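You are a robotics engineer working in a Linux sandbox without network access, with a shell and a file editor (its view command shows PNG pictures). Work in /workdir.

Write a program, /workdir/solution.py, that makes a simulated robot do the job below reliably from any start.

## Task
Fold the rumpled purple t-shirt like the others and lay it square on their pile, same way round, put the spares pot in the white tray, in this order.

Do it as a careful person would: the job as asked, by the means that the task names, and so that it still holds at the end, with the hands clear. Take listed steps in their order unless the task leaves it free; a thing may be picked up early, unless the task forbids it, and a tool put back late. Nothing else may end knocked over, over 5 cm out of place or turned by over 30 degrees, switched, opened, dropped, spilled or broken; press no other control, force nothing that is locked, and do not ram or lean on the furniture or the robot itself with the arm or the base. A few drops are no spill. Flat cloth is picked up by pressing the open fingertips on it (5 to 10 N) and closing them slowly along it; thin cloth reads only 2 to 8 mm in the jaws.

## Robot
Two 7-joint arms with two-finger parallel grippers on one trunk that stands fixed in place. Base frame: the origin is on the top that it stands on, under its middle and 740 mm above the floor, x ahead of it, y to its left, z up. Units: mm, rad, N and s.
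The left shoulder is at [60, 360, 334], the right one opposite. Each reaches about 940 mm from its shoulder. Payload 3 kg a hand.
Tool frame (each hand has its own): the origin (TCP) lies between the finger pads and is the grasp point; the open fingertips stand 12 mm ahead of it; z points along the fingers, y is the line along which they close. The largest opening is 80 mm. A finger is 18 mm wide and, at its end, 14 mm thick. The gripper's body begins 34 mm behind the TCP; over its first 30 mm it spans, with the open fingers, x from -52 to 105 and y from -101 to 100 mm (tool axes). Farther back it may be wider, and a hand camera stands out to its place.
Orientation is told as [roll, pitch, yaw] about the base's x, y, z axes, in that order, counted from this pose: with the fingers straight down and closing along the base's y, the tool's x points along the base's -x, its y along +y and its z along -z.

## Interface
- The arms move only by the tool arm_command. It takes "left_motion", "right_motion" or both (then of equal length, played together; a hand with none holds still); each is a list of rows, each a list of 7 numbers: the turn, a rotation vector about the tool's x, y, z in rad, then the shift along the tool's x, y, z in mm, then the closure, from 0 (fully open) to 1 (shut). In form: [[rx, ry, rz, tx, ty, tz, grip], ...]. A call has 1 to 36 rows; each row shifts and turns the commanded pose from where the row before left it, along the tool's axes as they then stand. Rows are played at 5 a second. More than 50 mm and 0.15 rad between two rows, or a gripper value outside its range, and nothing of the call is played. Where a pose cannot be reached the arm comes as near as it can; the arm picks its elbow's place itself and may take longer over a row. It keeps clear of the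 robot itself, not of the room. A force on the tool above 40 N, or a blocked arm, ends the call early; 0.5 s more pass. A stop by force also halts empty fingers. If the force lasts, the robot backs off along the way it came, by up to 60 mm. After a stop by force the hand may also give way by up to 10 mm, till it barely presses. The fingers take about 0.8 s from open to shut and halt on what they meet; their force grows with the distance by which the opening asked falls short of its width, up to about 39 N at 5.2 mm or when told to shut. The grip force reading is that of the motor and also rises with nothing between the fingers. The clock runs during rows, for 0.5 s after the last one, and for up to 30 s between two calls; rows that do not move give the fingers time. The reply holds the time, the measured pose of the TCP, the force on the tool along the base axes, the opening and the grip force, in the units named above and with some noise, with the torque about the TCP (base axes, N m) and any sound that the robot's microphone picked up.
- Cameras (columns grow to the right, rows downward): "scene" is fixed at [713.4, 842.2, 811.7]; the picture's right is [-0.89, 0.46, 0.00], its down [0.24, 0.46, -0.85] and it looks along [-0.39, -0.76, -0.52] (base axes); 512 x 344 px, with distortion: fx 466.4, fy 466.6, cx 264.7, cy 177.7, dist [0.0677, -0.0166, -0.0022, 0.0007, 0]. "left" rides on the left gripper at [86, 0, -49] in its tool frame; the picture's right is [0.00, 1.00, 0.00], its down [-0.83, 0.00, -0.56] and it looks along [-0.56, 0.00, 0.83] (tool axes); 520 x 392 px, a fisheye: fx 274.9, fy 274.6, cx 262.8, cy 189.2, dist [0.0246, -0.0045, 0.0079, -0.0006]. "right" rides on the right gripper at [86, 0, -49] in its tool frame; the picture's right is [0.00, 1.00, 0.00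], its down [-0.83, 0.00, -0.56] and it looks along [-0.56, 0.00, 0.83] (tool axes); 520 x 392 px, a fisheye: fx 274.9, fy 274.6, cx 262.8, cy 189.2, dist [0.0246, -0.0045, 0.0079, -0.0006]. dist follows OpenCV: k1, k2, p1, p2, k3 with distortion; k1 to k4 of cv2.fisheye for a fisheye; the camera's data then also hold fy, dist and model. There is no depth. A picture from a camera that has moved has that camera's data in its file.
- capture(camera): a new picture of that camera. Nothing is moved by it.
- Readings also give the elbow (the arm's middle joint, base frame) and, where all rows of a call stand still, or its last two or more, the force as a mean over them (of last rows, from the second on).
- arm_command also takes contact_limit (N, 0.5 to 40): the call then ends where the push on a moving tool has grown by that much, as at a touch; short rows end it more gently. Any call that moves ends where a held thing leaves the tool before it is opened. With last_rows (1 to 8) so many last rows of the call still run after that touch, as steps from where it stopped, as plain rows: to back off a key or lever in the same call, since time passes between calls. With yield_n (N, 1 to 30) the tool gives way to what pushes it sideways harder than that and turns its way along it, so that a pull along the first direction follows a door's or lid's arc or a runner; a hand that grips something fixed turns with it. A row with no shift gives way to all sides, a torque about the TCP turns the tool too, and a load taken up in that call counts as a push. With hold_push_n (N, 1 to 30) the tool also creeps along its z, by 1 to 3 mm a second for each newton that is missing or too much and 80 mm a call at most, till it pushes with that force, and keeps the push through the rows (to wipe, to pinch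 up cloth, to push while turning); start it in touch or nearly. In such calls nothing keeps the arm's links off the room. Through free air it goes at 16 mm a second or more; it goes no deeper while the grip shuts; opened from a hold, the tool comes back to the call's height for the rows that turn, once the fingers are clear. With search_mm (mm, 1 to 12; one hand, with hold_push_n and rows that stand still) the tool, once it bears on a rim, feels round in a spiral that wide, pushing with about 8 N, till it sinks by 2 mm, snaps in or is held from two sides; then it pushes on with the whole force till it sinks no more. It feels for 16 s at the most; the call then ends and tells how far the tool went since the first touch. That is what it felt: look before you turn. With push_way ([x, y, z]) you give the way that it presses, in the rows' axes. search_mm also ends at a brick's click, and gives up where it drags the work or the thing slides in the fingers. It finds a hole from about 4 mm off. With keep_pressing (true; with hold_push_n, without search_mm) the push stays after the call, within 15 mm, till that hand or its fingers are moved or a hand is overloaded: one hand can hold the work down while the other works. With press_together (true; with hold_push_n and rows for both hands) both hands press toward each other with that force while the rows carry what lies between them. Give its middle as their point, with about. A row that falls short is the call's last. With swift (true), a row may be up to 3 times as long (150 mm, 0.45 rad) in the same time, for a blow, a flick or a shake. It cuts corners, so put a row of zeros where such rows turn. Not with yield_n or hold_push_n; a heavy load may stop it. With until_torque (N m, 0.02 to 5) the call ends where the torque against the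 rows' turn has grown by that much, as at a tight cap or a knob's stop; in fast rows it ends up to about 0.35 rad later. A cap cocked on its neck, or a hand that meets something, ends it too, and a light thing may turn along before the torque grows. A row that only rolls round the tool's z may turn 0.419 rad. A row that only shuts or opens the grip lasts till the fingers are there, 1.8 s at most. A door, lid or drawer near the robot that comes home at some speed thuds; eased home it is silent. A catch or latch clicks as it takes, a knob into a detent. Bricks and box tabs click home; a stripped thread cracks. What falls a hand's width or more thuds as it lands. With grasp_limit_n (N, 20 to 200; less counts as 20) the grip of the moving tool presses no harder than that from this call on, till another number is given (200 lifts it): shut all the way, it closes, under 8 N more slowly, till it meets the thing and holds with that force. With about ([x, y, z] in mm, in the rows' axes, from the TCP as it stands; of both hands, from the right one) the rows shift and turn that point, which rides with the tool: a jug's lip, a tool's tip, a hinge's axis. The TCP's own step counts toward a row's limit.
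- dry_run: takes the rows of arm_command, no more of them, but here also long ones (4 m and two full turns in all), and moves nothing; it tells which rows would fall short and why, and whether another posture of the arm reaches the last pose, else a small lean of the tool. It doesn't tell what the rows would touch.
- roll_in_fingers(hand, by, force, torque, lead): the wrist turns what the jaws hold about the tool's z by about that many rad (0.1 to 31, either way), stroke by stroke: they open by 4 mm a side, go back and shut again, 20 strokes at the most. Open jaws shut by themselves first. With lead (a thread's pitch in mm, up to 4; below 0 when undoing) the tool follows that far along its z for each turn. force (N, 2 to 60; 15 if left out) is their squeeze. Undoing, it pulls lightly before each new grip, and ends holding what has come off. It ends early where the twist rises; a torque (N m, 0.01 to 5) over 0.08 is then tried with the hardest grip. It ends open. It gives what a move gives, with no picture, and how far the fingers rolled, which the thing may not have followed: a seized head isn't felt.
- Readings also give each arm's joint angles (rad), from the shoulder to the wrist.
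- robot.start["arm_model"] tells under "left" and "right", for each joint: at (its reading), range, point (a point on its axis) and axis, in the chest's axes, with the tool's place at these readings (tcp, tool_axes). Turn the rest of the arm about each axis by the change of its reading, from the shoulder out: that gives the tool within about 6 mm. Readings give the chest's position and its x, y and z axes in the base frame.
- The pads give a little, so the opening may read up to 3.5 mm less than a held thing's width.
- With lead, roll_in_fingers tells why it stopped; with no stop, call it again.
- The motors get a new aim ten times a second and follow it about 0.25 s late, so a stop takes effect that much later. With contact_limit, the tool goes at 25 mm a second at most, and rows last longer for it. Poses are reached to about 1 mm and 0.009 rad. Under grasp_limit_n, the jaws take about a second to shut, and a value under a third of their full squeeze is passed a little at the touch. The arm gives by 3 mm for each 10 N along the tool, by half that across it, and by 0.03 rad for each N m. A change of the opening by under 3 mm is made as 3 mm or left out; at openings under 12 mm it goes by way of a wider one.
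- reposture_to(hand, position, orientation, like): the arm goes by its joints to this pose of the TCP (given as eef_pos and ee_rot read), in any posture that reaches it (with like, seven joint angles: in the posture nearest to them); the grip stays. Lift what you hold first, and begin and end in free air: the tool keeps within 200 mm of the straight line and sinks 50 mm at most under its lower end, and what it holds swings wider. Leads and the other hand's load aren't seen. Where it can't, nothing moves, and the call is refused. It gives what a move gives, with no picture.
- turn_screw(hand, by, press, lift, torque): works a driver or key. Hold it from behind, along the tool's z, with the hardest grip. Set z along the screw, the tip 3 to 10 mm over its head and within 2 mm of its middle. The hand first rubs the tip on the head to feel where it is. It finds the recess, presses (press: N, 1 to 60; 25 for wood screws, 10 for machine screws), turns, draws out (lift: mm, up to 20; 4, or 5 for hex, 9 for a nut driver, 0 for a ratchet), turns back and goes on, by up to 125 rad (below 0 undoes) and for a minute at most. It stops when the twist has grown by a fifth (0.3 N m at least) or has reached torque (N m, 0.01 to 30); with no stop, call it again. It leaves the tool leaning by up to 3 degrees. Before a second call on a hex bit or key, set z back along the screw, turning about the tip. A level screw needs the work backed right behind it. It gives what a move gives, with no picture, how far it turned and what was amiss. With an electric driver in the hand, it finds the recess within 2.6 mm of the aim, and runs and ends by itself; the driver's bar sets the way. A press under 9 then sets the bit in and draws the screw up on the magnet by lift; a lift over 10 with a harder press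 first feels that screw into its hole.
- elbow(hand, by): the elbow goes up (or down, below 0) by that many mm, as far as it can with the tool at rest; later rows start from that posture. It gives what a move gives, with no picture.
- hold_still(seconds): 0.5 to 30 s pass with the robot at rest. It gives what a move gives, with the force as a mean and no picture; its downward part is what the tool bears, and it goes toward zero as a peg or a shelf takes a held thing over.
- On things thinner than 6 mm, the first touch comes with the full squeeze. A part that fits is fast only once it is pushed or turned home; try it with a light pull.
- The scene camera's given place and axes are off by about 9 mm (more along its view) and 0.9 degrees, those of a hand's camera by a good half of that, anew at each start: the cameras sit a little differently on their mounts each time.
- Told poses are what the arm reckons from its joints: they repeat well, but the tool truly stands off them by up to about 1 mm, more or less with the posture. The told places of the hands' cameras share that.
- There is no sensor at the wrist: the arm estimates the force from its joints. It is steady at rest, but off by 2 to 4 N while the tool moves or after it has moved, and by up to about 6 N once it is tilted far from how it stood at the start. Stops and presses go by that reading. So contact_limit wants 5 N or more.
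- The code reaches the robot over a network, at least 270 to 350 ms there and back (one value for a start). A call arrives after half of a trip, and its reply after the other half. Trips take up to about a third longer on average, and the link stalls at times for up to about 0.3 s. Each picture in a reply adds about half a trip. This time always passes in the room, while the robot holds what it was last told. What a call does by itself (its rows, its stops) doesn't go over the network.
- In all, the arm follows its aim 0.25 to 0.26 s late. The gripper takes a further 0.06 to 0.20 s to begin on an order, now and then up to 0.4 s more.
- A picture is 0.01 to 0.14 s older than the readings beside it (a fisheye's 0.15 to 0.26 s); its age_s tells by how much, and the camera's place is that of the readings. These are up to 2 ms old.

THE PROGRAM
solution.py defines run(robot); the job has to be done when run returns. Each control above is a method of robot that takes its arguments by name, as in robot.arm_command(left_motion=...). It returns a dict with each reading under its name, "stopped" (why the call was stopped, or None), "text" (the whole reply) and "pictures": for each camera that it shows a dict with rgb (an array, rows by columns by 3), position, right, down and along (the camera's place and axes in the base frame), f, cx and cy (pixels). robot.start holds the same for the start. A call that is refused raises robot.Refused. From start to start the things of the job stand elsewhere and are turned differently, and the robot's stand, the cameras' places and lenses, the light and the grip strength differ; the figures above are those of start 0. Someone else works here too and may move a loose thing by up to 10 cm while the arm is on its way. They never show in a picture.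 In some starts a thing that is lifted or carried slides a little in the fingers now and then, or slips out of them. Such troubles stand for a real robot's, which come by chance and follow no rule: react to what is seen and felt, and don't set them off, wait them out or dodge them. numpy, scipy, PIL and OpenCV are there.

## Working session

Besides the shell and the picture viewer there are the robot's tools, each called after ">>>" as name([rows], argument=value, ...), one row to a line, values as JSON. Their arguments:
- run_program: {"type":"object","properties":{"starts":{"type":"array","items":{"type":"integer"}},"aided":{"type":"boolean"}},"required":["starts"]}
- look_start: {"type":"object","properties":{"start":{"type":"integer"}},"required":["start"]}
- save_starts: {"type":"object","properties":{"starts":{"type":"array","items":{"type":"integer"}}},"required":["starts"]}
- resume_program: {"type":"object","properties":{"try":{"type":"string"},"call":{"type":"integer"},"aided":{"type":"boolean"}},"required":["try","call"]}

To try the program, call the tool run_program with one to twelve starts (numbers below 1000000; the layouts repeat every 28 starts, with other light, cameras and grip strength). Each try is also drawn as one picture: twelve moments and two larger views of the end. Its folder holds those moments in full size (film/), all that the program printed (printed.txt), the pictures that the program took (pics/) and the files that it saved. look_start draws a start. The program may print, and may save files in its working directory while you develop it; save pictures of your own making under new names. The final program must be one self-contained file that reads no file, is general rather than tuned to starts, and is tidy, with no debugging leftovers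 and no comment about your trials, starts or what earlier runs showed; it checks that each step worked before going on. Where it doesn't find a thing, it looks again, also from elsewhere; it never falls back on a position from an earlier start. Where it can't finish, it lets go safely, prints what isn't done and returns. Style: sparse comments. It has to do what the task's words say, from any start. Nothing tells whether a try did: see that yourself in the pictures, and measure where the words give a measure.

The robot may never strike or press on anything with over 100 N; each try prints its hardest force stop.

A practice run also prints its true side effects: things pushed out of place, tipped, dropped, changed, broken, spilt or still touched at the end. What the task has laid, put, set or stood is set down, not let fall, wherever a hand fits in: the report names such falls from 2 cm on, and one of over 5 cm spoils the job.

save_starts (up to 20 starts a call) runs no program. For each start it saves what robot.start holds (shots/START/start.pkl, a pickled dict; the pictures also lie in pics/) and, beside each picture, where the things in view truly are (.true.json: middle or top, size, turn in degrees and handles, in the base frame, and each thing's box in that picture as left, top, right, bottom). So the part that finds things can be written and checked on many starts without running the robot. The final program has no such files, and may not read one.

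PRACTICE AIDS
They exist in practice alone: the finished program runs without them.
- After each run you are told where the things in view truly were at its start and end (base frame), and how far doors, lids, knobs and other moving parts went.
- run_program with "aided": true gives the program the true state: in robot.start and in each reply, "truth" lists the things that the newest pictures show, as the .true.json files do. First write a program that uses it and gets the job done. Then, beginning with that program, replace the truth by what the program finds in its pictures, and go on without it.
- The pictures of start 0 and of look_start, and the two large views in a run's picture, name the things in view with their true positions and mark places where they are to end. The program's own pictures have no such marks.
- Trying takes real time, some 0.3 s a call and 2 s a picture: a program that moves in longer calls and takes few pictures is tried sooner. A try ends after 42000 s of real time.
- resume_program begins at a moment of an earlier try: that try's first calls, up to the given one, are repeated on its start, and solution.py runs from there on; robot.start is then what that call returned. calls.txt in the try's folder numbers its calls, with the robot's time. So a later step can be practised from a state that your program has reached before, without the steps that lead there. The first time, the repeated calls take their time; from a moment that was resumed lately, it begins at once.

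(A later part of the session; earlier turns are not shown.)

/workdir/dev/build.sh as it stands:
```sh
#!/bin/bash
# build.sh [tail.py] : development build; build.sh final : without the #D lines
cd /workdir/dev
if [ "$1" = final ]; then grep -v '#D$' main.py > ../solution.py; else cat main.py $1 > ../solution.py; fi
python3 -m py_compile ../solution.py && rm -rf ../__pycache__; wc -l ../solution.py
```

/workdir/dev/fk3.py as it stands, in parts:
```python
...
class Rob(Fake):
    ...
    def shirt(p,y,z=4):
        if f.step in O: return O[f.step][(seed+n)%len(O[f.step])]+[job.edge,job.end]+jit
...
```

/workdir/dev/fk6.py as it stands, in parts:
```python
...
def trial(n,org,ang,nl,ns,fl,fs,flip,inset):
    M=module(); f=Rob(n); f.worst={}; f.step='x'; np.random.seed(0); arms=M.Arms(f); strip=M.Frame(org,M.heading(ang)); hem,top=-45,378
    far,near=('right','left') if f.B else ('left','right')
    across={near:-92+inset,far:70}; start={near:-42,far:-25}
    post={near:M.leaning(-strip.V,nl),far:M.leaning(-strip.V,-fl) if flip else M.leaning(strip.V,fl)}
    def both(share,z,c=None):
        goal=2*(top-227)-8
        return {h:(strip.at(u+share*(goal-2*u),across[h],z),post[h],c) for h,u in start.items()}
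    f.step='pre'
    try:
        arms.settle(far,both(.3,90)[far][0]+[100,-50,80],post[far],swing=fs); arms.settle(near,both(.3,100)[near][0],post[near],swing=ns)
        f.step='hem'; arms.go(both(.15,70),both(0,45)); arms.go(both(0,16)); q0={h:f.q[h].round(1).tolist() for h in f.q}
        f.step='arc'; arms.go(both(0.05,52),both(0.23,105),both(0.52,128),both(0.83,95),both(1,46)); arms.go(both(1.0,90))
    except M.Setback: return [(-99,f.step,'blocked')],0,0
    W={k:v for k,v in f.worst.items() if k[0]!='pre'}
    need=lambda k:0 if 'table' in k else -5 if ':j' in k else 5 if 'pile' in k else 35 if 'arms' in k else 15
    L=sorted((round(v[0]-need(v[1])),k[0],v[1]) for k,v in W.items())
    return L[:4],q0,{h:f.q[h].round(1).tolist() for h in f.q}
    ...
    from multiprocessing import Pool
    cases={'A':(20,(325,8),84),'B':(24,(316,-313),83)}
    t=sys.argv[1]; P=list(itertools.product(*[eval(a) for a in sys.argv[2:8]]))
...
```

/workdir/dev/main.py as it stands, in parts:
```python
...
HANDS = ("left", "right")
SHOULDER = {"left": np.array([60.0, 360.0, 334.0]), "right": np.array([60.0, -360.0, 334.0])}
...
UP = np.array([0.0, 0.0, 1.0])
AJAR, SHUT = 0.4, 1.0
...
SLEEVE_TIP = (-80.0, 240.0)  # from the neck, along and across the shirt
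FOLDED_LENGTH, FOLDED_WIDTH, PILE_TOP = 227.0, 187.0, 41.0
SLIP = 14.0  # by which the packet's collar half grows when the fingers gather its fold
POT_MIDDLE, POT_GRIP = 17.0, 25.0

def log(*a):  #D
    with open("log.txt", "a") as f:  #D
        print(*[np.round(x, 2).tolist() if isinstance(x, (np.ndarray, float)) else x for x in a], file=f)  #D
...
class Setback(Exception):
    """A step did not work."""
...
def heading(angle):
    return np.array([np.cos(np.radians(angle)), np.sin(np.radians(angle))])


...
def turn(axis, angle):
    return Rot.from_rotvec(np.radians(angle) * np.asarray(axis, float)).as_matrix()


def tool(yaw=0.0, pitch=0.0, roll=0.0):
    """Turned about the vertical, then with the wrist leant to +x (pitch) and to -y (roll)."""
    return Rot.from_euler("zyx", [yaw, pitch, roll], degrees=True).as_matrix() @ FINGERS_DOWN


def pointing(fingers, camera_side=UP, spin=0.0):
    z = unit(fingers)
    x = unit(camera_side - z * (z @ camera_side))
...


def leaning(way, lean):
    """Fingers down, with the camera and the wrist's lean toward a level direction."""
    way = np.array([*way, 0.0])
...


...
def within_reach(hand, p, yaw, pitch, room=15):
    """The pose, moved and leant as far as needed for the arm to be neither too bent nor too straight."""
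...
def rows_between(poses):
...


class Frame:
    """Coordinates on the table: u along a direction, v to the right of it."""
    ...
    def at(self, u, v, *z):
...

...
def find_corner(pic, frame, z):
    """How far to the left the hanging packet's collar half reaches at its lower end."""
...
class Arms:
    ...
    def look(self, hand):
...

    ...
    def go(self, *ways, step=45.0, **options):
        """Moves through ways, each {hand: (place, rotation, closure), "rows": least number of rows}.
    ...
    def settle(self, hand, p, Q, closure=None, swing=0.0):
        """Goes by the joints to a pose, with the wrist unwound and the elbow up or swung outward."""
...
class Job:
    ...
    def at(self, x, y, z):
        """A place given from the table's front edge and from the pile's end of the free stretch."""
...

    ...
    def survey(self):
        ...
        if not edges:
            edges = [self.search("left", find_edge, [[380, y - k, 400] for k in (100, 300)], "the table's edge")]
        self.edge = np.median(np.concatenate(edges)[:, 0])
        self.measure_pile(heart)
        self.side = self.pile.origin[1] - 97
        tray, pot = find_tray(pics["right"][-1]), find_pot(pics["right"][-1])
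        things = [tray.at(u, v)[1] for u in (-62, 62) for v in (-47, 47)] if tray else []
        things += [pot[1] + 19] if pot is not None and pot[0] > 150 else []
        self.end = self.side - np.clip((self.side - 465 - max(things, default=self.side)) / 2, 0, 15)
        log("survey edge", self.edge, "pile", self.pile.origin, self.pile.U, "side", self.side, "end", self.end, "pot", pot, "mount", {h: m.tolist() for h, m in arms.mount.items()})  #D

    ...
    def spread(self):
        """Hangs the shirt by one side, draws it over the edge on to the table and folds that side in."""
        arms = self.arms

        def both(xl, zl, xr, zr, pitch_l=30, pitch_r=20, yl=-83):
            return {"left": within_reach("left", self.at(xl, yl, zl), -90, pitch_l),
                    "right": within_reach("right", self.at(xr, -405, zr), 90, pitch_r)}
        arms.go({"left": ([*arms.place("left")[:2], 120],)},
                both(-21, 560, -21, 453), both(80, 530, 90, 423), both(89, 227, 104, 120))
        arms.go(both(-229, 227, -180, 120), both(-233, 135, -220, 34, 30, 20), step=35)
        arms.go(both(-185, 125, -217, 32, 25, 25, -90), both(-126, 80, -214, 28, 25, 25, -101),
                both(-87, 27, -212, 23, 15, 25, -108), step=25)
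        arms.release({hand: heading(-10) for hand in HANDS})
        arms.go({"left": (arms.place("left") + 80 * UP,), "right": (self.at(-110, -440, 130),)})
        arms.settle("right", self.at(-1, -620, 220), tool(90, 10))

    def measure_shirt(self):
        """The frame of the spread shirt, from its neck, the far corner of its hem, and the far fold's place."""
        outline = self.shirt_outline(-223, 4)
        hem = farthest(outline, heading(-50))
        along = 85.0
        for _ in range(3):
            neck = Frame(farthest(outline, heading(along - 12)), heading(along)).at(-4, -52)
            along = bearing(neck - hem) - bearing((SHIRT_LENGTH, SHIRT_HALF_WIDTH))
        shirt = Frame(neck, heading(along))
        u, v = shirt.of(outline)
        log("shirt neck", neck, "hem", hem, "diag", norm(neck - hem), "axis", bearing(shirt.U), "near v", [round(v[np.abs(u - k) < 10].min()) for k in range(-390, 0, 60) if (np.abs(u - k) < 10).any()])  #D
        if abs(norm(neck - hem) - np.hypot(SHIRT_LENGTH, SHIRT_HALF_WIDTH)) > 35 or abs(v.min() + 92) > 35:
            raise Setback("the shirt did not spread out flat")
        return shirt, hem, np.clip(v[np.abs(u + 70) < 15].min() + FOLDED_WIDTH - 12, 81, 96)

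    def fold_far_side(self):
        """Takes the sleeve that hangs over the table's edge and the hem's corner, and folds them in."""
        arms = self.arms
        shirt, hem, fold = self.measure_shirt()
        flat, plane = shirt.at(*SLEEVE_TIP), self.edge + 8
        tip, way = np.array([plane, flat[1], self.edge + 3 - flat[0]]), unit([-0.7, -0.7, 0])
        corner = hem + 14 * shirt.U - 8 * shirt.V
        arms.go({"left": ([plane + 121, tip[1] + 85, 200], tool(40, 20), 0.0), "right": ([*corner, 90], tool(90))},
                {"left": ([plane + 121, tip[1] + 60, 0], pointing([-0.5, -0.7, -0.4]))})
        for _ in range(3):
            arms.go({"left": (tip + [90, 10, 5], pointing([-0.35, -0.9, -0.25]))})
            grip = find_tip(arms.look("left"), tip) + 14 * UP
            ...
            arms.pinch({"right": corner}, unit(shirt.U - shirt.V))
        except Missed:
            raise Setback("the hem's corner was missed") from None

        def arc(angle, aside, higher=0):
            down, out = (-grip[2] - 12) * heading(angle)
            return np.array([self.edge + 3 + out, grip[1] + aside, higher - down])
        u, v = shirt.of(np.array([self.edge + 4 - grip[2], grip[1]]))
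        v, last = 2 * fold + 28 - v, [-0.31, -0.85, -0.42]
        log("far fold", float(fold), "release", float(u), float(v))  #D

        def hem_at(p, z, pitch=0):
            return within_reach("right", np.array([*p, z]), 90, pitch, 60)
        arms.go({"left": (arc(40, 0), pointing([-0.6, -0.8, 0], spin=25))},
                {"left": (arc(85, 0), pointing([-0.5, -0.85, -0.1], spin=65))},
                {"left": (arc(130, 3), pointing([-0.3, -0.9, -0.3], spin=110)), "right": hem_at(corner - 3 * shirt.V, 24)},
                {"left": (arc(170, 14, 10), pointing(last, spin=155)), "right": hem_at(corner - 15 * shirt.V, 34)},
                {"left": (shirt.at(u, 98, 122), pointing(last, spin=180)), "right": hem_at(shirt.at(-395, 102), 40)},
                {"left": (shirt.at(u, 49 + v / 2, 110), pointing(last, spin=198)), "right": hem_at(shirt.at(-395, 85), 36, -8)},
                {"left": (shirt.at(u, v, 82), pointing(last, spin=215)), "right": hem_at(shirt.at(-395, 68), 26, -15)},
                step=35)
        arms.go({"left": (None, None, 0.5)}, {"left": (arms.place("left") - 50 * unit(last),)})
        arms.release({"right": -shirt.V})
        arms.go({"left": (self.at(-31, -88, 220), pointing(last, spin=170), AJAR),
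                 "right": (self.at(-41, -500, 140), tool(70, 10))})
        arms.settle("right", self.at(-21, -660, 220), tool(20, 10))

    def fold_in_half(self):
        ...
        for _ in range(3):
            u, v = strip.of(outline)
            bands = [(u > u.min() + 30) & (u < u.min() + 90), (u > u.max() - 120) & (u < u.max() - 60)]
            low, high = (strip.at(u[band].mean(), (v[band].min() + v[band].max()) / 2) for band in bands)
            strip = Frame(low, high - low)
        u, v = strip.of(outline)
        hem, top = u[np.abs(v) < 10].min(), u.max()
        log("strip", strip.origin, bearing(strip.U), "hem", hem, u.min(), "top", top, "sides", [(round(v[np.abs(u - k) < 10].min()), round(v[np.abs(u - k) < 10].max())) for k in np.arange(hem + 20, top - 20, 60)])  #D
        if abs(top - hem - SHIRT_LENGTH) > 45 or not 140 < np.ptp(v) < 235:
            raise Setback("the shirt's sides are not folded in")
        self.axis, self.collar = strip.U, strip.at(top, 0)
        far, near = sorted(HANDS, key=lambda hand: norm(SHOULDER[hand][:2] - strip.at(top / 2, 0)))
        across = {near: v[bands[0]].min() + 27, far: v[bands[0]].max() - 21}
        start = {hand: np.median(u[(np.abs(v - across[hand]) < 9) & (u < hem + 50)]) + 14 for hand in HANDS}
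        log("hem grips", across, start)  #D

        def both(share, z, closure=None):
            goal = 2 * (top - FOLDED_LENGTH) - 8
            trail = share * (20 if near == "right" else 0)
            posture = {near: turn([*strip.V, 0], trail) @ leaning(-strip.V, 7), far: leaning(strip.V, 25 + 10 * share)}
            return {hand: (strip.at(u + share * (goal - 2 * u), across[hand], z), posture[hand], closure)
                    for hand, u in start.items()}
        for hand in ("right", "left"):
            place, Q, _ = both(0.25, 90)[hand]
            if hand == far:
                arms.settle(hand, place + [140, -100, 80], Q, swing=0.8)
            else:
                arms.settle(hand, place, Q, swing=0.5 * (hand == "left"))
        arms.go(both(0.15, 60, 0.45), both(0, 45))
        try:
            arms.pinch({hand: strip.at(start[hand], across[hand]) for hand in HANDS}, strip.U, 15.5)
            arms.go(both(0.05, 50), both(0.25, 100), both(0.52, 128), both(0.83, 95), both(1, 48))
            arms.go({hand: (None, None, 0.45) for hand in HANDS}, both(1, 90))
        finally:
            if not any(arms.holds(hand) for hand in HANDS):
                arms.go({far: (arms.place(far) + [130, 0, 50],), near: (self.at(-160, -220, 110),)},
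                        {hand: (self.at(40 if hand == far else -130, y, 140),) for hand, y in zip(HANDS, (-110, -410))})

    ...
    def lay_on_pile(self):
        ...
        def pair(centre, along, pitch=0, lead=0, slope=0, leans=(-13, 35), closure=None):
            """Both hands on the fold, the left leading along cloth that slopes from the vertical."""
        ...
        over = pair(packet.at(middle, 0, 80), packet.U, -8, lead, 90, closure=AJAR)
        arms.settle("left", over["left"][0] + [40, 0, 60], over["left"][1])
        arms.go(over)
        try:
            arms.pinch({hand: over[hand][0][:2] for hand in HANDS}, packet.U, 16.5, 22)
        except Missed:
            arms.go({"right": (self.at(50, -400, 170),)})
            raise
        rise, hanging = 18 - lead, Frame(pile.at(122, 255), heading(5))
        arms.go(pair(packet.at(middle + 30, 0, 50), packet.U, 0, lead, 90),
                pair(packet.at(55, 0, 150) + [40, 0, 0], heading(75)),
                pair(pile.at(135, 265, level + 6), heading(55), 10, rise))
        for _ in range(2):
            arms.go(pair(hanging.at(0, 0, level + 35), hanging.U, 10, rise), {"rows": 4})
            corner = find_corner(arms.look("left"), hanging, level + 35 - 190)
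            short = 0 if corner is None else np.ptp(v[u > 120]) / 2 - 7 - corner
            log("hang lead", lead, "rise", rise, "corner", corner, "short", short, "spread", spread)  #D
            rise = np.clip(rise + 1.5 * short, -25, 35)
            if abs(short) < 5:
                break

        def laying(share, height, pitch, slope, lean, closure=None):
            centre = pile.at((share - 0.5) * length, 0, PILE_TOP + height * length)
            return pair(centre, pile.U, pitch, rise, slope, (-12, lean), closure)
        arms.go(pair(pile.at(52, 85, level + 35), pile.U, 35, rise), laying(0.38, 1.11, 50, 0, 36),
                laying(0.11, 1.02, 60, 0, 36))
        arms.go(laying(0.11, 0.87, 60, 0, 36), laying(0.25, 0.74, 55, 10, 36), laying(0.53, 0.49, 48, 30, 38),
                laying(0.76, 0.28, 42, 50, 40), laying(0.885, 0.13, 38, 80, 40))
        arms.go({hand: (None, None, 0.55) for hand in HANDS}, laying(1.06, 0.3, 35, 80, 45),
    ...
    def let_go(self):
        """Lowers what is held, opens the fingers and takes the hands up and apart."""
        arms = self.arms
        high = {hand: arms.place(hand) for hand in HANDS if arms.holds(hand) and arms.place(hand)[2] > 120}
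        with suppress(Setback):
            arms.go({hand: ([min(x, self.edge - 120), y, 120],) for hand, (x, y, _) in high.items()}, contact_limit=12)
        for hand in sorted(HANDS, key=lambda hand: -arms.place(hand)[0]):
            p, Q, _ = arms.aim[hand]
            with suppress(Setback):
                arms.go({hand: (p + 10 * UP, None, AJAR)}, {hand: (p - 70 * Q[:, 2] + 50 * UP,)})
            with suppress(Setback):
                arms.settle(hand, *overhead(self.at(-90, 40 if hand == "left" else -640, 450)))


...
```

View /tmp/m.png

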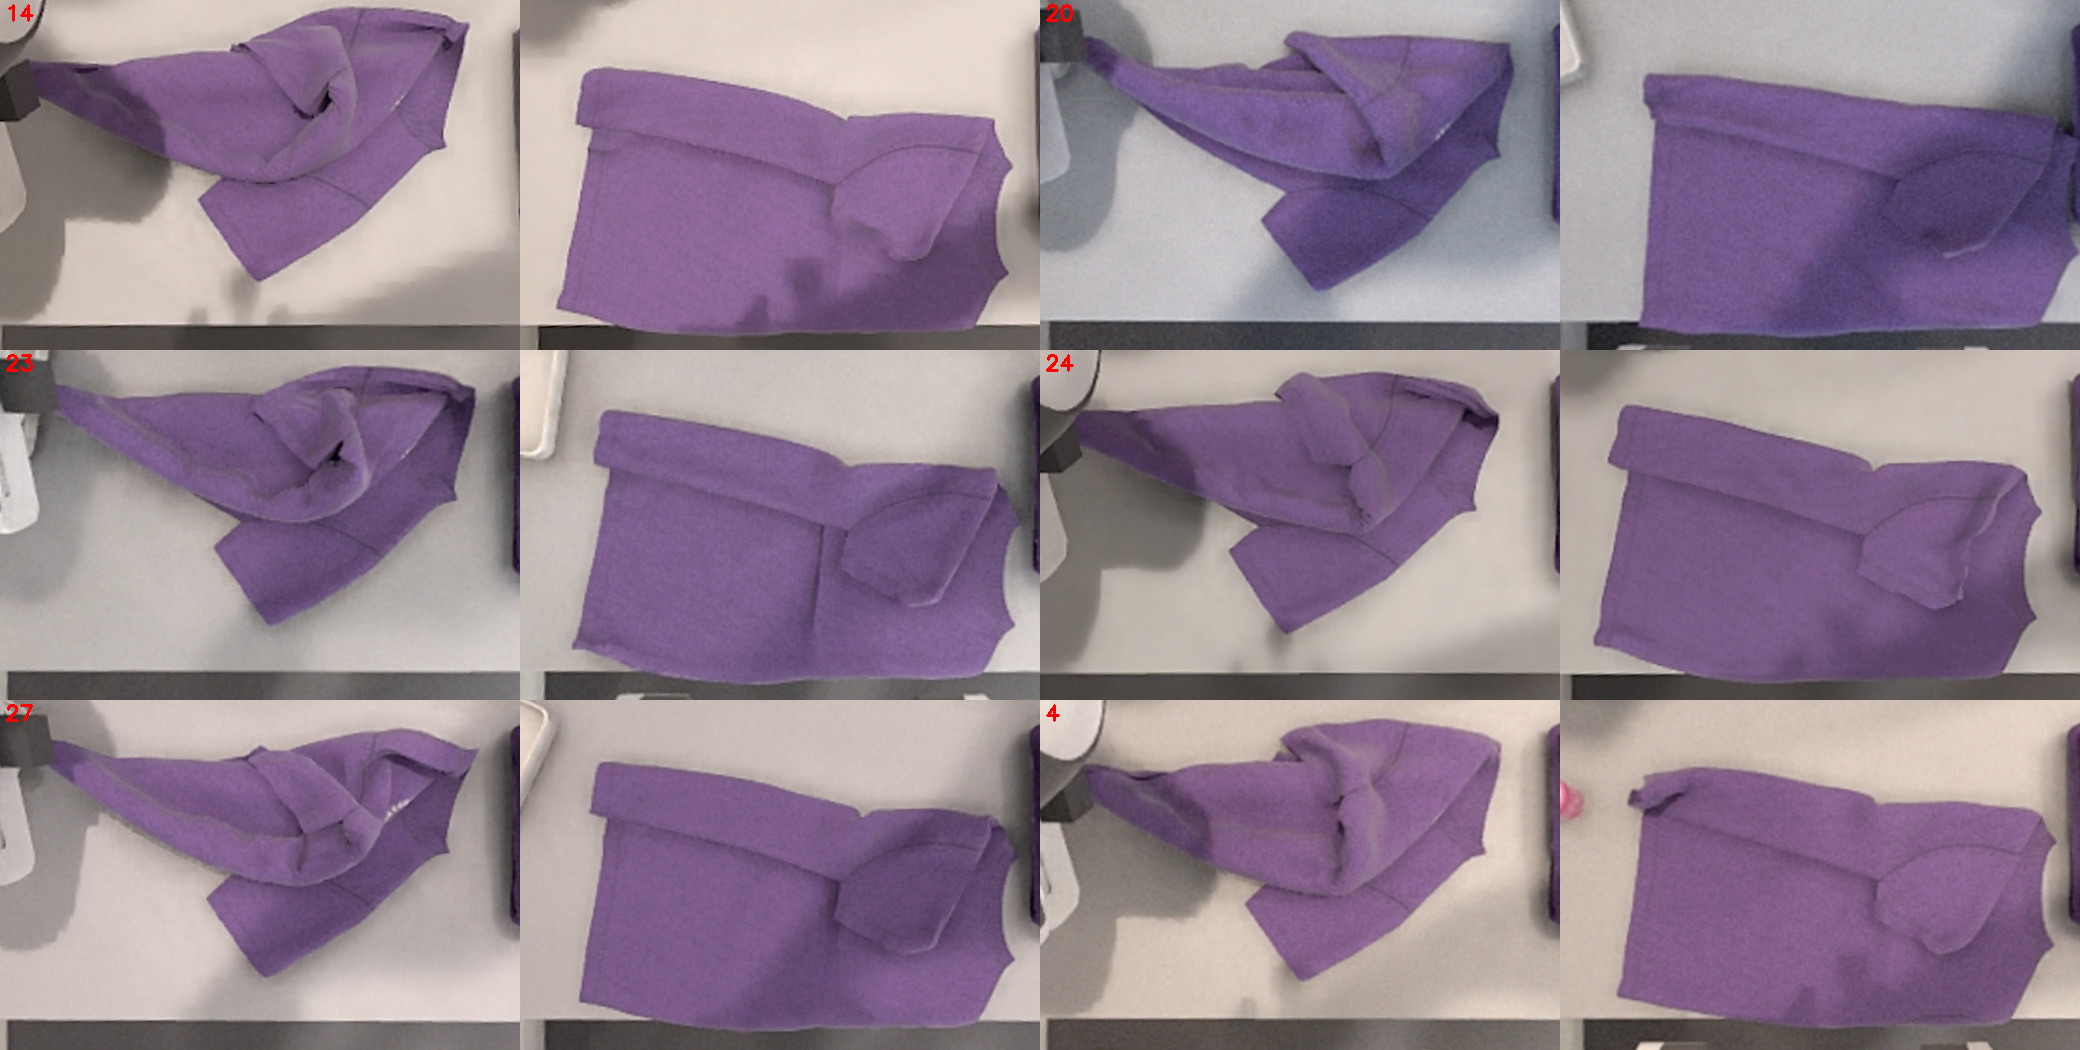

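```bash
cd /workdir/dev; for n in 20 27; do echo == $n; sed -n '/STEP fold_in_half/,/STEP pot/p' ../runs/037_start$n/log.txt | cut -c1-200 | grep -v "look \|tray" | head -32; done
```

```text
== 20
STEP fold_in_half
  l settle t=141.1 [404.3, 159.3, 341.2] q [0.4, -0.1, 0.0, 2.1, 0.2, 1.7, 0.4] dev 0.02 None
strip [342.27, 16.51] 87.83 hem -43.9 -60.04 top 372.1 sides [(-101, 102), (-102, 103), (-101, 99), (-96, 95), (-93, 92), (-93, 93), (-90, 91)]
hem grips {'right': np.float64(-75.90098116752802), 'left': np.float64(81.89882058740001)} {'left': np.float64(-27.62387203334947), 'right': np.float64(-43.411725799068705)}
  r settle t=144.9 [268.3, 68.6, 89.8] q [1.1, 0.3, -0.0, 2.5, -0.3, 0.2, 1.4] dev 0.01 None
  l settle t=149.7 [566.4, -29.3, 169.5] q [0.0, 0.9, 0.8, 1.4, -0.3, 1.5, -2.4] dev 0.01 None
  l n=7 t=151.9 [423.3, -14.5, 44.6] off [0.23, -0.3, -0.4] w 43.7 F [-0.8, -1.7, -0.2] q [-0.1, 0.8, 0.8, 2.0, -0.4, 0.9, -2.2]
  r n=7 t=151.9 [264.5, -24.6, 44.9] off [-0.28, -0.6, -0.1] w 42.9 F [0.1, 1.2, 0.4] q [1.2, 0.3, -0.2, 2.7, -0.5, 0.1, 1.5]
  l n=9 t=160.5 [423.8, -14.6, 18.5] off [0.73, -0.4, 3.0] w 7.8 F [0.3, -1.9, 8.4] q [-0.0, 0.8, 0.7, 2.0, -0.4, 0.9, -2.2]
  r n=9 t=160.5 [265.4, -23.5, 17.1] off [0.62, 0.5, 1.6] w 4.4 F [1.0, 0.7, 4.6] q [1.2, 0.4, -0.3, 2.7, -0.5, 0.0, 1.6]
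  l n=11 t=164.4 [435.9, 322.2, 48.8] off [0.05, -0.8, 0.8] w 6.2 F [1.1, -2.3, -2.0] q [-0.7, 0.6, 0.7, 2.3, -0.4, 1.1, -2.8]
  r n=11 t=164.4 [278.9, 343.8, 49.3] off [0.14, -0.95, 1.3] w 3.9 F [-0.1, 0.0, 0.0] q [1.2, 0.9, 0.0, 1.7, -0.2, 0.3, 1.5]
  l n=2 t=166.8 [436.0, 323.2, 90.1] off [0.15, 0.2, 0.1] w 44.2 F [0.8, -4.6, -1.3] q [-0.8, 0.4, 0.8, 2.3, -0.3, 1.1, -2.8]
  r n=2 t=166.8 [278.9, 343.9, 58.3] off [0.14, -0.85, -31.7] w 43.9 F [0.1, 0.6, -0.2] q [1.2, 0.8, 0.0, 1.7, -0.2, 0.3, 1.5]
   TEXT out of reach ["right hand out of reach, approached as far as the arm can: row 2 (row 2: the arm would meet the robot's body; short by 33.0 mm and 0.0 rad)"]
  l n=10 t=169.9 [511.1, 272.5, 140.2] off [0.1, 0.19, 0.2] w 44.2 F [2.9, -3.1, -0.1] q [-0.6, 0.5, 0.8, 2.1, -0.3, 1.3, -2.8]
  r n=10 t=169.9 [341.1, -28.2, 138.8] off [0.1, -0.51, -1.2] w 43.9 F [-0.1, -0.1, 0.4] q [-0.5, 0.2, 1.3, 2.8, -0.1, -0.1, 0.9]
RESULT FAILED folding the shirt on to the pile a move ended early (out of reach)
  l n=4 t=171.5 [551.7, 271.5, 247.4] off [0.69, 0.81, -0.02] w 48.1 F [2.9, -5.7, -1.2] q [-0.6, 0.5, 0.9, 1.8, -0.2, 1.6, -2.8]
  l settle t=176.3 [425.3, 422.8, 361.4] q [-0.2, -0.2, 0.0, 2.2, -0.1, 1.8, -0.1] dev 0.05 None
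  r n=4 t=179.2 [333.8, -45.1, 228.7] off [2.41, 5.81, -26.63] w 48.1 F [-0.3, -0.8, -0.1] q [-1.6, 0.4, 2.3, 2.8, -0.5, 0.3, 1.2]
   TEXT stopped in row 4 (right hand): the arm was blocked (forearm on something outside); the commanded pose is now the measured one ['the right forearm leant on something, up to 117 N', 'hardest pre
  r settle t=184.4 [425.3, -257.8, 361.0] q [0.2, -0.2, 0.0, 2.1, 0.1, 1.7, 0.2] dev 0.03 None
  r settle t=185.7 [404.4, -257.6, 331.2] q [0.2, -0.2, 0.0, 2.3, 0.1, 1.7, 0.2] dev 0.04 None
  r settle t=187.9 [404.5, -257.6, 331.4] q [0.2, -0.2, 0.0, 2.3, 0.1, 1.7, 0.2] dev 0.04 None
  r settle t=190.4 [221.7, -154.4, 241.6] q [0.6, -0.5, 0.0, 2.8, 0.4, 1.3, 0.5] dev 0.02 None
STEP pot [285.47, -373.35] [176.0, -152.0] 9.97 246.73
== 27
STEP fold_in_half
  l settle t=146.5 [403.0, 161.3, 341.2] q [0.4, -0.1, 0.0, 2.2, 0.2, 1.7, 0.4] dev 0.03 None
strip [317.48, 7.69] 83.72 hem -43.02 -59.77 top 376.01 sides [(-89, 86), (-91, 90), (-91, 91), (-86, 89), (-82, 88), (-90, 89), (-87, 90)]
hem grips {'right': np.float64(-63.72211820284322), 'left': np.float64(69.72271293086192)} {'left': np.float64(-25.40698671539551), 'right': np.float64(-44.92224774518889)}
  r settle t=150.7 [259.1, 64.2, 90.3] q [1.1, 0.2, 0.0, 2.6, -0.4, 0.2, 1.6] dev 0.05 None
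  l settle t=155.5 [533.8, -40.1, 169.5] q [0.0, 0.8, 0.8, 1.5, -0.3, 1.4, -2.4] dev 0.02 None
  l n=7 t=157.8 [383.7, -25.4, 44.3] off [-0.31, -0.2, -0.7] w 43.5 F [-0.3, 0.7, -0.6] q [0.0, 0.8, 0.8, 2.1, -0.3, 0.9, -2.3]
  r n=7 t=157.8 [249.0, -30.6, 45.4] off [-0.23, -0.61, 0.4] w 42.9 F [-0.1, 0.7, 0.5] q [1.1, 0.3, -0.2, 2.7, -0.6, 0.1, 1.7]
  l n=9 t=166.8 [385.1, -25.3, 18.9] off [1.09, -0.1, 3.4] w 7.8 F [0.4, 1.9, 9.1] q [0.0, 0.8, 0.7, 2.1, -0.4, 0.8, -2.2]
  r n=9 t=166.8 [249.2, -29.5, 17.4] off [-0.03, 0.49, 1.9] w 6.3 F [0.5, -0.6, 6.3] q [1.2, 0.4, -0.3, 2.7, -0.7, 0.0, 1.8]
  l n=12 t=170.1 [421.2, 313.6, 47.8] off [-0.11, 0.02, -0.2] w 6.9 F [1.3, -0.1, -0.7] q [-0.7, 0.5, 0.7, 2.4, -0.4, 1.0, -2.8]
  r n=12 t=170.1 [290.2, 348.2, 48.0] off [-0.61, 0.61, 0.0] w 3.6 F [0.7, 0.0, 0.8] q [1.2, 0.9, 0.1, 1.6, -0.3, 0.3, 1.6]
  l n=2 t=171.9 [421.0, 313.3, 89.8] off [-0.31, -0.28, -0.2] w 43.8 F [1.4, 1.0, -0.7] q [-0.7, 0.4, 0.8, 2.4, -0.3, 1.1, -2.9]
  r n=2 t=171.9 [291.2, 347.3, 89.8] off [0.39, -0.29, -0.2] w 43.8 F [0.4, 1.4, 0.4] q [1.2, 0.8, 0.1, 1.7, -0.3, 0.3, 1.6]
  l n=10 t=175.3 [510.0, 273.8, 139.6] off [0.0, -0.8, -0.4] w 43.8 F [1.0, 2.3, -0.6] q [-0.6, 0.5, 0.8, 2.1, -0.3, 1.4, -2.8]
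  r n=10 t=175.3 [339.7, -25.5, 140.4] off [-0.3, -0.1, 0.4] w 43.8 F [0.7, 2.0, 0.0] q [-0.5, 0.1, 1.3, 2.8, -0.2, -0.1, 1.1]
STEP lay_on_pile
  r settle t=181.4 [520.3, -15.4, 169.6] q [0.5, 0.6, 0.0, 1.7, 0.4, 1.4, -2.6] dev 0.0 None
  r n=1 t=182.7 [520.3, -15.7, 169.7] off [0.3, -0.3, -0.3] w 55.8 F [-0.7, -2.9, -1.7] q [0.5, 0.6, 0.0, 1.7, 0.4, 1.4, -2.6]
  l settle t=187.3 [387.1, 481.7, 310.9] q [-0.3, -0.2, 0.0, 2.3, -0.1, 1.6, -0.2] dev 0.02 None
  l n=1 t=189.0 [387.2, 481.6, 310.8] off [-0.2, -0.36, -0.49] w 47.7 F [1.2, -0.5, -1.2] q [-0.3, -0.2, 0.0, 2.3, -0.1, 1.6, -0.2]
   skew 0.33 0.01
   pile [293.27, 481.92] (array([278.7, 482.6]), 218, 181)
  l settle t=191.9 [402.4, 224.4, 341.2] q [0.3, -0.2, 0.0, 2.2, 0.2, 1.7, 0.3] dev 0.01 None
packet [334.4, 167.41] length 229.4 extent 0.0 210.76 sides [(-90, 90), (-89, 89), (-87, 90), (-91, 90), (-87, 91), (-88, 90)]
  l settle t=194.9 [302.3, 182.8, 140.1] q [0.6, -0.2, 0.0, 2.9, -0.0, 0.8, 0.5] dev 0.01 None
  l n=6 t=197.1 [261.3, 183.0, 80.4] off [-1.03, 0.12, 0.4] w 47.7 F [1.2, 1.2, 0.6] q [0.7, -0.1, 0.1, 3.0, 0.0, 0.5, 0.6]
  r n=6 t=197.1 [407.9, 161.6, 79.8] off [0.37, -0.01, -0.2] w 49.8 F [-0.6, -3.1, -0.6] q [0.7, 0.7, 0.2, 1.7, 0.5, 1.1, -2.6]
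  l n=12 t=200.9 [265.4, 202.9, 20.6] off [0.66, -1.85, 4.1] w 7.8 F [0.8, -1.6, 8.7] q [0.6, 0.2, 0.0, 2.9, -0.0, 0.3, 0.6]
  r n=12 t=200.9 [412.3, 183.7, 21.4] off [2.36, 0.22, 4.9] w 7.8 F [-2.1, -6.1, 11.0] q [0.7, 0.9, 0.2, 1.5, 0.5, 1.0, -2.6]
  l n=9 t=203.6 [358.5, 262.9, 283.1] off [-0.55, -0.07, 0.33] w 6.9 F [0.7, 0.7, -1.9] q [0.3, -0.5, -0.1, 2.7, 0.1, 1.2, -0.4]
  r n=9 t=203.6 [479.2, 178.8, 270.1] off [0.02, -0.05, 0.08] w 6.9 F [-1.2, -1.7, -2.1] q [0.7, 0.7, 0.0, 1.3, 0.5, 1.5, -1.8]
```

```bash
cd /workdir/dev; cp main.py main_037.py; python3 - <<'E'
s=open('main.py').read()
def rep(a,b):
    global s
    assert s.count(a)==1,(s.count(a),a)
    s=s.replace(a,b)
rep('''FOLDED_LENGTH, FOLDED_WIDTH, PILE_TOP = 227.0, 187.0, 41.0
''','''FOLDED_LENGTH, FOLDED_WIDTH, PILE_TOP = 227.0, 187.0, 41.0
STRIP_WIDTH = 166.0  # narrower than the pile, as the side folds open a little while the packet hangs
''')
rep("self.end = self.side - np.clip((self.side - 465 - max(things, default=self.side)) / 2, 0, 15)",
    "self.end = self.side - np.clip(self.side - 460 - max(things, default=self.side), 5, 20)")
rep('''        arms.go(both(-185, 125, -217, 32, 25, 25, -90), both(-126, 80, -214, 28, 25, 25, -101),
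                both(-87, 27, -212, 23, 15, 25, -108), step=25)''',
'''        arms.go(both(-182, 125, -214, 33, 25, 25, -90), both(-120, 80, -208, 30, 25, 25, -101),
                both(-78, 27, -202, 23, 15, 25, -108), step=25)''')
rep('''"""The frame of the spread shirt, from its neck, the far corner of its hem, and the far fold's place."""''',
    '''"""The spread shirt's frame, the far corner of its hem, and where the far fold is to run at hem and chest."""''')
rep("        return shirt, hem, np.clip(v[np.abs(u + 70) < 15].min() + FOLDED_WIDTH - 12, 81, 96)",
    "        return shirt, hem, [v[np.abs(u + k) < 25].min() + STRIP_WIDTH for k in (370, 80)]")
rep("        shirt, hem, fold = self.measure_shirt()","        shirt, hem, (hem_fold, fold) = self.measure_shirt()")
rep("v, last = 2 * fold + 28 - v, [-0.31, -0.85, -0.42]","v, last = 2 * fold + 31 - v, [-0.31, -0.85, -0.42]")
rep('log("far fold", float(fold),','log("far fold", float(hem_fold), float(fold),')
rep('''        def hem_at(p, z, pitch=0):
            return within_reach("right", np.array([*p, z]), 90, pitch, 60)
''','''        def hem_at(share, z, pitch=0):
            place = corner + share * (shirt.at(-395, hem_fold - 24) - corner)
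            return within_reach("right", np.array([*place, z]), 90, pitch, 60)
''')
rep('''                {"left": (arc(130, 3), pointing([-0.3, -0.9, -0.3], spin=110)), "right": hem_at(corner - 3 * shirt.V, 24)},
                {"left": (arc(170, 14, 10), pointing(last, spin=155)), "right": hem_at(corner - 15 * shirt.V, 34)},
                {"left": (shirt.at(u, 98, 122), pointing(last, spin=180)), "right": hem_at(shirt.at(-395, 102), 40)},
                {"left": (shirt.at(u, 49 + v / 2, 110), pointing(last, spin=198)), "right": hem_at(shirt.at(-395, 85), 36, -8)},
                {"left": (shirt.at(u, v, 82), pointing(last, spin=215)), "right": hem_at(shirt.at(-395, 68), 26, -15)},
''','''                {"left": (arc(130, 3), pointing([-0.3, -0.9, -0.3], spin=110)), "right": hem_at(0.05, 25)},
                {"left": (arc(170, 14, 10), pointing(last, spin=155)), "right": hem_at(0.23, 38)},
                {"left": (shirt.at(u, 98, 124), pointing(last, spin=180)), "right": hem_at(0.47, 46)},
                {"left": (shirt.at(u, 49 + v / 2, 114), pointing(last, spin=198)), "right": hem_at(0.73, 41, -8)},
                {"left": (shirt.at(u, v, 82), pointing(last, spin=215)), "right": hem_at(1, 26, -15)},
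''')
rep("across = {near: v[bands[0]].min() + 27, far: v[bands[0]].max() - 21}","across = {near: v[bands[0]].min() + 25, far: v[bands[0]].max() - 20}")
rep('''
        def both(share, z, closure=None):
            goal = 2 * (top - FOLDED_LENGTH) - 8
            trail = share * (20 if near == "right" else 0)
            posture = {near: turn([*strip.V, 0], trail) @ leaning(-strip.V, 7), far: leaning(strip.V, 25 + 10 * share)}
            return {hand: (strip.at(u + share * (goal - 2 * u), across[hand], z), posture[hand], closure)
                    for hand, u in start.items()}
        for hand in ("right", "left"):
            place, Q, _ = both(0.25, 90)[hand]
            if hand == far:
                arms.settle(hand, place + [140, -100, 80], Q, swing=0.8)
            else:
                arms.settle(hand, place, Q, swing=0.5 * (hand == "left"))
''','''        posture = {near: leaning(-strip.V, -17), far: leaning(strip.V, 34)}

        def both(share, z, closure=None, outward=0):
            goal = 2 * (top - FOLDED_LENGTH) - 8
            return {hand: (strip.at(u + share * (goal - 2 * u), across[hand] + outward, z), posture[hand], closure)
                    for hand, u in start.items()}
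        for hand in ("right", "left"):
            arms.settle(hand, both(0.25, 90)[hand][0] + ([120, -70, 70] if hand == far else 0), posture[hand], swing=0.4)
''')
rep("strip.U, 15.5)","strip.U, 16.0)")
rep("arms.go({hand: (None, None, 0.45) for hand in HANDS}, both(1, 90))","arms.go({hand: (None, None, 0.45) for hand in HANDS}, both(1, 90, outward=15))")
rep('''                arms.go({far: (arms.place(far) + [130, 0, 50],), near: (self.at(-160, -220, 110),)},
                        {hand: (self.at(40 if hand == far else -130, y, 140),) for hand, y in zip(HANDS, (-110, -410))})''',
'''                arms.go({far: (arms.place(far) + [130, 0, 50],), near: (self.at(-140, -220, 110),)},
                        {hand: (self.at(60 if hand == far else -110, y, 140),) for hand, y in zip(HANDS, (-110, -410))})''')
rep("rise, hanging = 18 - lead, Frame(pile.at(122, 255), heading(5))","rise, hanging = 2.0, Frame(pile.at(122, 255), heading(5))")
rep('''        for _ in range(2):
            arms.go(pair(hanging.at(0, 0, level + 35), hanging.U, 10, rise), {"rows": 4})
            corner = find_corner(arms.look("left"), hanging, level + 35 - 190)
            short = 0 if corner is None else np.ptp(v[u > 120]) / 2 - 7 - corner
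            log("hang lead", lead, "rise", rise, "corner", corner, "short", short, "spread", spread)  #D
            rise = np.clip(rise + 1.5 * short, -25, 35)
            if abs(short) < 5:
                break
''','''        arms.go(pair(hanging.at(0, 0, level + 35), hanging.U, 10, rise), {"rows": 4})
        corner = find_corner(arms.look("left"), hanging, level + 35 - 190)
        short = 0 if corner is None else spread + 22 - corner
        rise += np.clip(1.3 * (short - np.clip(short, -3, 3)), -20, 20)
        log("hang lead", lead, "rise", rise, "corner", corner, "short", short, "spread", spread)  #D
''')
rep("not 140 < np.ptp(v) < 235:\n            raise Setback(\"the shirt's sides","not 130 < np.ptp(v) < 235:\n            raise Setback(\"the shirt's sides")
rep("arms.go({hand: (p + 10 * UP, None, AJAR)}, {hand: (p - 70 * Q[:, 2] + 50 * UP,)})",
    "arms.go({hand: (p + 10 * UP, None, AJAR)}, {hand: (p - 25 * Q[:, 2] + max(10, 70 - p[2]) * UP,)})")
open('main.py','w').write(s)
E
time python3 fk3.py 20 21 27 24 4 14 19
```

```text
A survey r:side=10(s21 c2)
A lay_diagonal l:back=11(s20 c17)
A spread l:back=19(s27 c23)
A fold_in_half l:table:cam=-10(s21 c43) arms:B-W2=32(s27 c44)
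A lay_on_pile l:back=13(s20 c57) arms:S1-h4=-1(s20 c58) l:j4=4(s20 c55)
B hang arms:B-S1=-5(s24 c10)
B lay_diagonal arms:box-B=39(s24 c18)
B take_sleeve arms:h0-B=23(s24 c19)
B spread arms:B-B=50(s19 c22)
B fold_far_side l:pile:cam=5(s14 c35)
B fold_in_half arms:B-S1=1(s14 c42) r:table:cam=-10(s14 c43)
B lay_on_pile arms:B-B=7(s19 c58)
real	0m11.659s
user	0m20.224s
sys	0m0.072s
```

```bash
cd /workdir/dev; sed -i "s/across={near:-92+inset,far:70}/across={near:-86+inset,far:72}/; s/cases={'A':(20,(325,8),84),'B':(24,(316,-313),83)}/cases={'A':(20,(320,3),84),'B':(24,(318,-318),83)}/" fk6.py; time N=12 python3 fk6.py B '[-8,-12,-16,-20]' '[0,0.3,0.6]' '[27,31]' '[0,0.3,0.6]' '[False]' '[18,28]'; N=6 python3 fk6.py A '[-8,-12,-16]' '[0,0.3,0.6]' '[27,31]' '[0.3,0.6]' '[False]' '[18,28]'
```

```text
(-16, 0.3, 31, 0, False, 28) [(-1, 'arc', 'arms:J-box'), (0, 'hem', 'arms:J-box'), (3, 'hem', 'r:table:cam'), (24, 'hem', 'l:table:J3')]
(-16, 0, 31, 0, False, 28) [(-1, 'arc', 'arms:J-box'), (0, 'hem', 'arms:J-box'), (3, 'hem', 'r:table:cam'), (19, 'hem', 'l:post:E2')]
(-16, 0.6, 31, 0, False, 18) [(0, 'arc', 'arms:W-B'), (2, 'hem', 'arms:W-B'), (3, 'hem', 'r:table:cam'), (24, 'hem', 'l:table:J3')]
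(-8, 0.6, 27, 0, False, 18) [(0, 'hem', 'arms:B-S1'), (3, 'arc', 'arms:W-B'), (8, 'hem', 'r:table:cam'), (25, 'hem', 'l:table:J3')]
(-20, 0.3, 31, 0, False, 18) [(1, 'arc', 'arms:W-B'), (1, 'hem', 'arms:W-B1'), (3, 'hem', 'r:table:cam'), (23, 'hem', 'l:table:J3')]
(-12, 0.6, 31, 0, False, 28) [(1, 'arc', 'arms:W-B'), (3, 'hem', 'arms:W-B'), (3, 'hem', 'r:table:cam'), (25, 'hem', 'l:table:J3')]
(-8, 0.6, 31, 0, False, 18) [(1, 'hem', 'arms:B-S1'), (3, 'hem', 'r:table:cam'), (6, 'arc', 'arms:B-S1'), (25, 'hem', 'l:table:J3')]
(-20, 0, 31, 0, False, 18) [(2, 'arc', 'arms:J-box'), (3, 'hem', 'arms:J-box'), (3, 'hem', 'r:table:cam'), (20, 'hem', 'l:post:E2')]
(-16, 0.3, 31, 0, False, 18) [(3, 'hem', 'r:table:cam'), (5, 'hem', 'arms:B-S3'), (9, 'arc', 'arms:B-S1'), (24, 'hem', 'l:table:J3')]
(-12, 0.6, 31, 0, False, 18) [(3, 'hem', 'r:table:cam'), (7, 'hem', 'arms:B-S1'), (10, 'arc', 'arms:W-B'), (25, 'hem', 'l:table:J3')]
(-12, 0.3, 31, 0, False, 28) [(3, 'hem', 'arms:B-S3'), (3, 'hem', 'r:table:cam'), (6, 'arc', 'arms:J-box'), (25, 'hem', 'l:table:J3')]
(-8, 0.6, 31, 0, False, 28) [(3, 'hem', 'r:table:cam'), (8, 'hem', 'arms:B-S1'), (10, 'arc', 'arms:W-B'), (25, 'hem', 'l:table:J3')]
({'left': [0.9, 1.2, 0.5, 1.2, -0.4, 1.0, 1.3], 'right': [0.1, 0.4, -0.0, 2.5, 0.1, 0.8, -3.1]}, {'left': [0.0, 0.2, 0.8, 2.6, -0.2, 0.5, 0.9], 'right': [0.4, 0.5, 0.2, 2.1, 0.3, 1.0, -2.6]})
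(-12, 0, 31, 0.3, False, 18) [(5, 'hem', 'l:table:cam'), (14, 'arc', 'arms:S2-B'), (16, 'hem', 'arms:B-J2'), (23, 'arc', 'r:pile:J3')]
(-8, 0.6, 31, 0.3, False, 18) [(5, 'hem', 'l:table:cam'), (8, 'arc', 'arms:B-W2'), (23, 'arc', 'r:pile:J3'), (23, 'hem', 'arms:B-J2')]
(-8, 0.3, 31, 0.3, False, 28) [(5, 'hem', 'l:table:cam'), (12, 'arc', 'arms:B-W'), (14, 'hem', 'arms:box-J'), (24, 'arc', 'r:pile:J3')]
(-8, 0.3, 31, 0.3, False, 18) [(5, 'hem', 'l:table:cam'), (8, 'arc', 'arms:S2-B'), (23, 'arc', 'r:pile:J3'), (23, 'hem', 'arms:B-J2')]
(-8, 0.3, 27, 0.3, False, 18) [(5, 'arc', 'arms:B-W'), (9, 'hem', 'arms:B-J2'), (10, 'hem', 'l:table:cam'), (23, 'arc', 'r:pile:J3')]
(-8, 0, 31, 0.3, False, 28) [(5, 'hem', 'l:table:cam'), (11, 'arc', 'arms:S2-B'), (14, 'hem', 'arms:box-J'), (24, 'arc', 'r:pile:J3')]
({'left': [0.4, 0.7, 0.3, 2.0, 0.1, 0.9, -2.6], 'right': [0.9, 0.4, 0.1, 2.7, 0.4, 0.2, 0.7]}, {'left': [0.0, 0.2, 0.1, 2.4, -0.0, 1.0, -3.1], 'right': [1.2, 0.9, 0.0, 1.3, 0.1, 1.0, 1.2]})
real	0m16.013s
user	0m31.405s
sys	0m0.165s
```

```bash
cd /workdir/dev; cat > tail_dry2.py <<'E'


def run(robot):
    arms = Arms(robot)
    B = robot.start["truth"][0]["centre"][1] < -60
    far, near = ("right", "left") if B else ("left", "right")
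    arms.go({hand: ([max(arms.place(hand)[0], 400), arms.place(hand)[1], 350], None, AJAR) for hand in HANDS})
    for nl, ns, fl, fs in ((-12, .5, 31, 0), (-8, .6, 31, 0), (-16, .3, 31, 0), (-12, .5, 31, .3), (-16, .5, 31, 0), (-12, .8, 31, 0)) if B else ((-12, .5, 31, 0), (-12, 0, 31, .3), (-12, .3, 31, .3), (-8, .3, 31, .3)):
        def both(share, z, dx=0, gap=0):
            strip = Frame((318 + dx, -318 if B else 3), heading(83))
            start, across = {near: -42, far: -25}, {near: -86 + 22, far: 72 - gap}
            posture = {near: leaning(-strip.V, nl), far: leaning(strip.V, fl)}
            goal = 2 * (378 - FOLDED_LENGTH) - 8
            return {hand: (strip.at(u + share * (goal - 2 * u), across[hand], z), posture[hand], None) for hand, u in start.items()}
        try:
            arms.settle(far, [560, SHOULDER[far][1] * 0.7 - (150 if B else 0), 250], tool(0, 20))
            for hand in ("right", "left"):
                p, Q, _ = both(0.25, 100)[hand]
                arms.settle(hand, p + ([120, -70, 60] if hand == far else 0), Q, swing=fs if hand == far else ns)
        except Setback as e:
            log("CAND", nl, ns, fl, fs, e)
            continue
        for dx, gap in ((0, 0), (-12, 0), (-24, 0), (0, 10), (0, 20)):
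            path = arms.path([both(*a, dx, gap) for a in ((0.15, 60), (0, 45), (0, 18), (0.05, 50), (0.25, 100), (0.52, 128), (0.83, 95), (1, 48), (1, 90))], 45)
            r = robot.dry_run(**{h + "_motion": rows_between([arms.aim[h]] + [at[h] for at in path]) for h in HANDS})
            log("CAND", nl, ns, fl, fs, "dx", dx, "gap", gap, len(path), r["text"][:420].replace("\n", " | "))
E
./build.sh tail_dry2.py
```

```text
1051 ../solution.py
```

>>> run_program(starts=[24,20], aided=true)

```text
start 24: the program ran to its end; ended at 79 s after 49 calls; force stops 0; side effects: none; picture: runs/038_start24/film.png
truly, at the start (base frame, mm): purple t-shirt middle [278.0, -185.0, 22.0], its own corners (two of the hem, then the upper outer ends) [[334.0, -183.0, 3.0], [272.0, -189.0, 2.0], [272.0, -115.0, 1.0], [274.0, -308.0, 2.0]], the middle of its top edge [222.0, -199.0, 2.0], 22% lying open; spares pot middle [211.0, -659.0, 17.0], turned 98.0 degrees; order tray top [289.0, -513.0, 4.0], turned 70.0 degrees; white tray middle [289.0, -513.0, 11.0], turned 70.0 degrees
truly, at the end (base frame, mm): purple t-shirt middle [278.0, -185.0, 22.0], its own corners (two of the hem, then the upper outer ends) [[334.0, -183.0, 3.0], [272.0, -189.0, 2.0], [272.0, -115.0, 1.0], [274.0, -308.0, 2.0]], the middle of its top edge [222.0, -199.0, 2.0], 22% lying open; spares pot middle [211.0, -659.0, 17.0], turned 98.0 degrees; order tray top [289.0, -513.0, 4.0], turned 70.0 degrees; white tray middle [289.0, -513.0, 11.0], turned 70.0 degrees; folded purple t-shirt middle [265.0, 181.0, 10.0], turned 89.0 degrees; folded purple t-shirt middle [275.0, 185.0, 31.0], turned 91.0 degrees

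start 20: the program ran to its end; ended at 54 s after 33 calls; force stops 0; side effects: none; picture: runs/038_start20/film.png
truly, at the start (base frame, mm): purple t-shirt middle [286.0, 78.0, 22.0], its own corners (two of the hem, then the upper outer ends) [[340.0, 92.0, 3.0], [281.0, 73.0, 2.0], [265.0, 145.0, 1.0], [309.0, -43.0, 2.0]], the middle of its top edge [235.0, 52.0, 2.0], 22% lying open; spares pot middle [288.0, -369.0, 17.0], turned 28.0 degrees; order tray top [178.0, -149.0, 4.0], turned 20.0 degrees
truly, at the end (base frame, mm): purple t-shirt middle [286.0, 78.0, 22.0], its own corners (two of the hem, then the upper outer ends) [[340.0, 92.0, 3.0], [281.0, 73.0, 2.0], [265.0, 145.0, 1.0], [309.0, -43.0, 2.0]], the middle of its top edge [235.0, 52.0, 2.0], 22% lying open; spares pot middle [288.0, -369.0, 17.0], turned 28.0 degrees; order tray top [178.0, -149.0, 4.0], turned 20.0 degrees; white tray middle [178.0, -149.0, 11.0], turned 20.0 degrees; folded purple t-shirt middle [265.0, 481.0, 10.0], turned 89.0 degrees; folded purple t-shirt middle [275.0, 485.0, 31.0], turned 91.0 degrees
```

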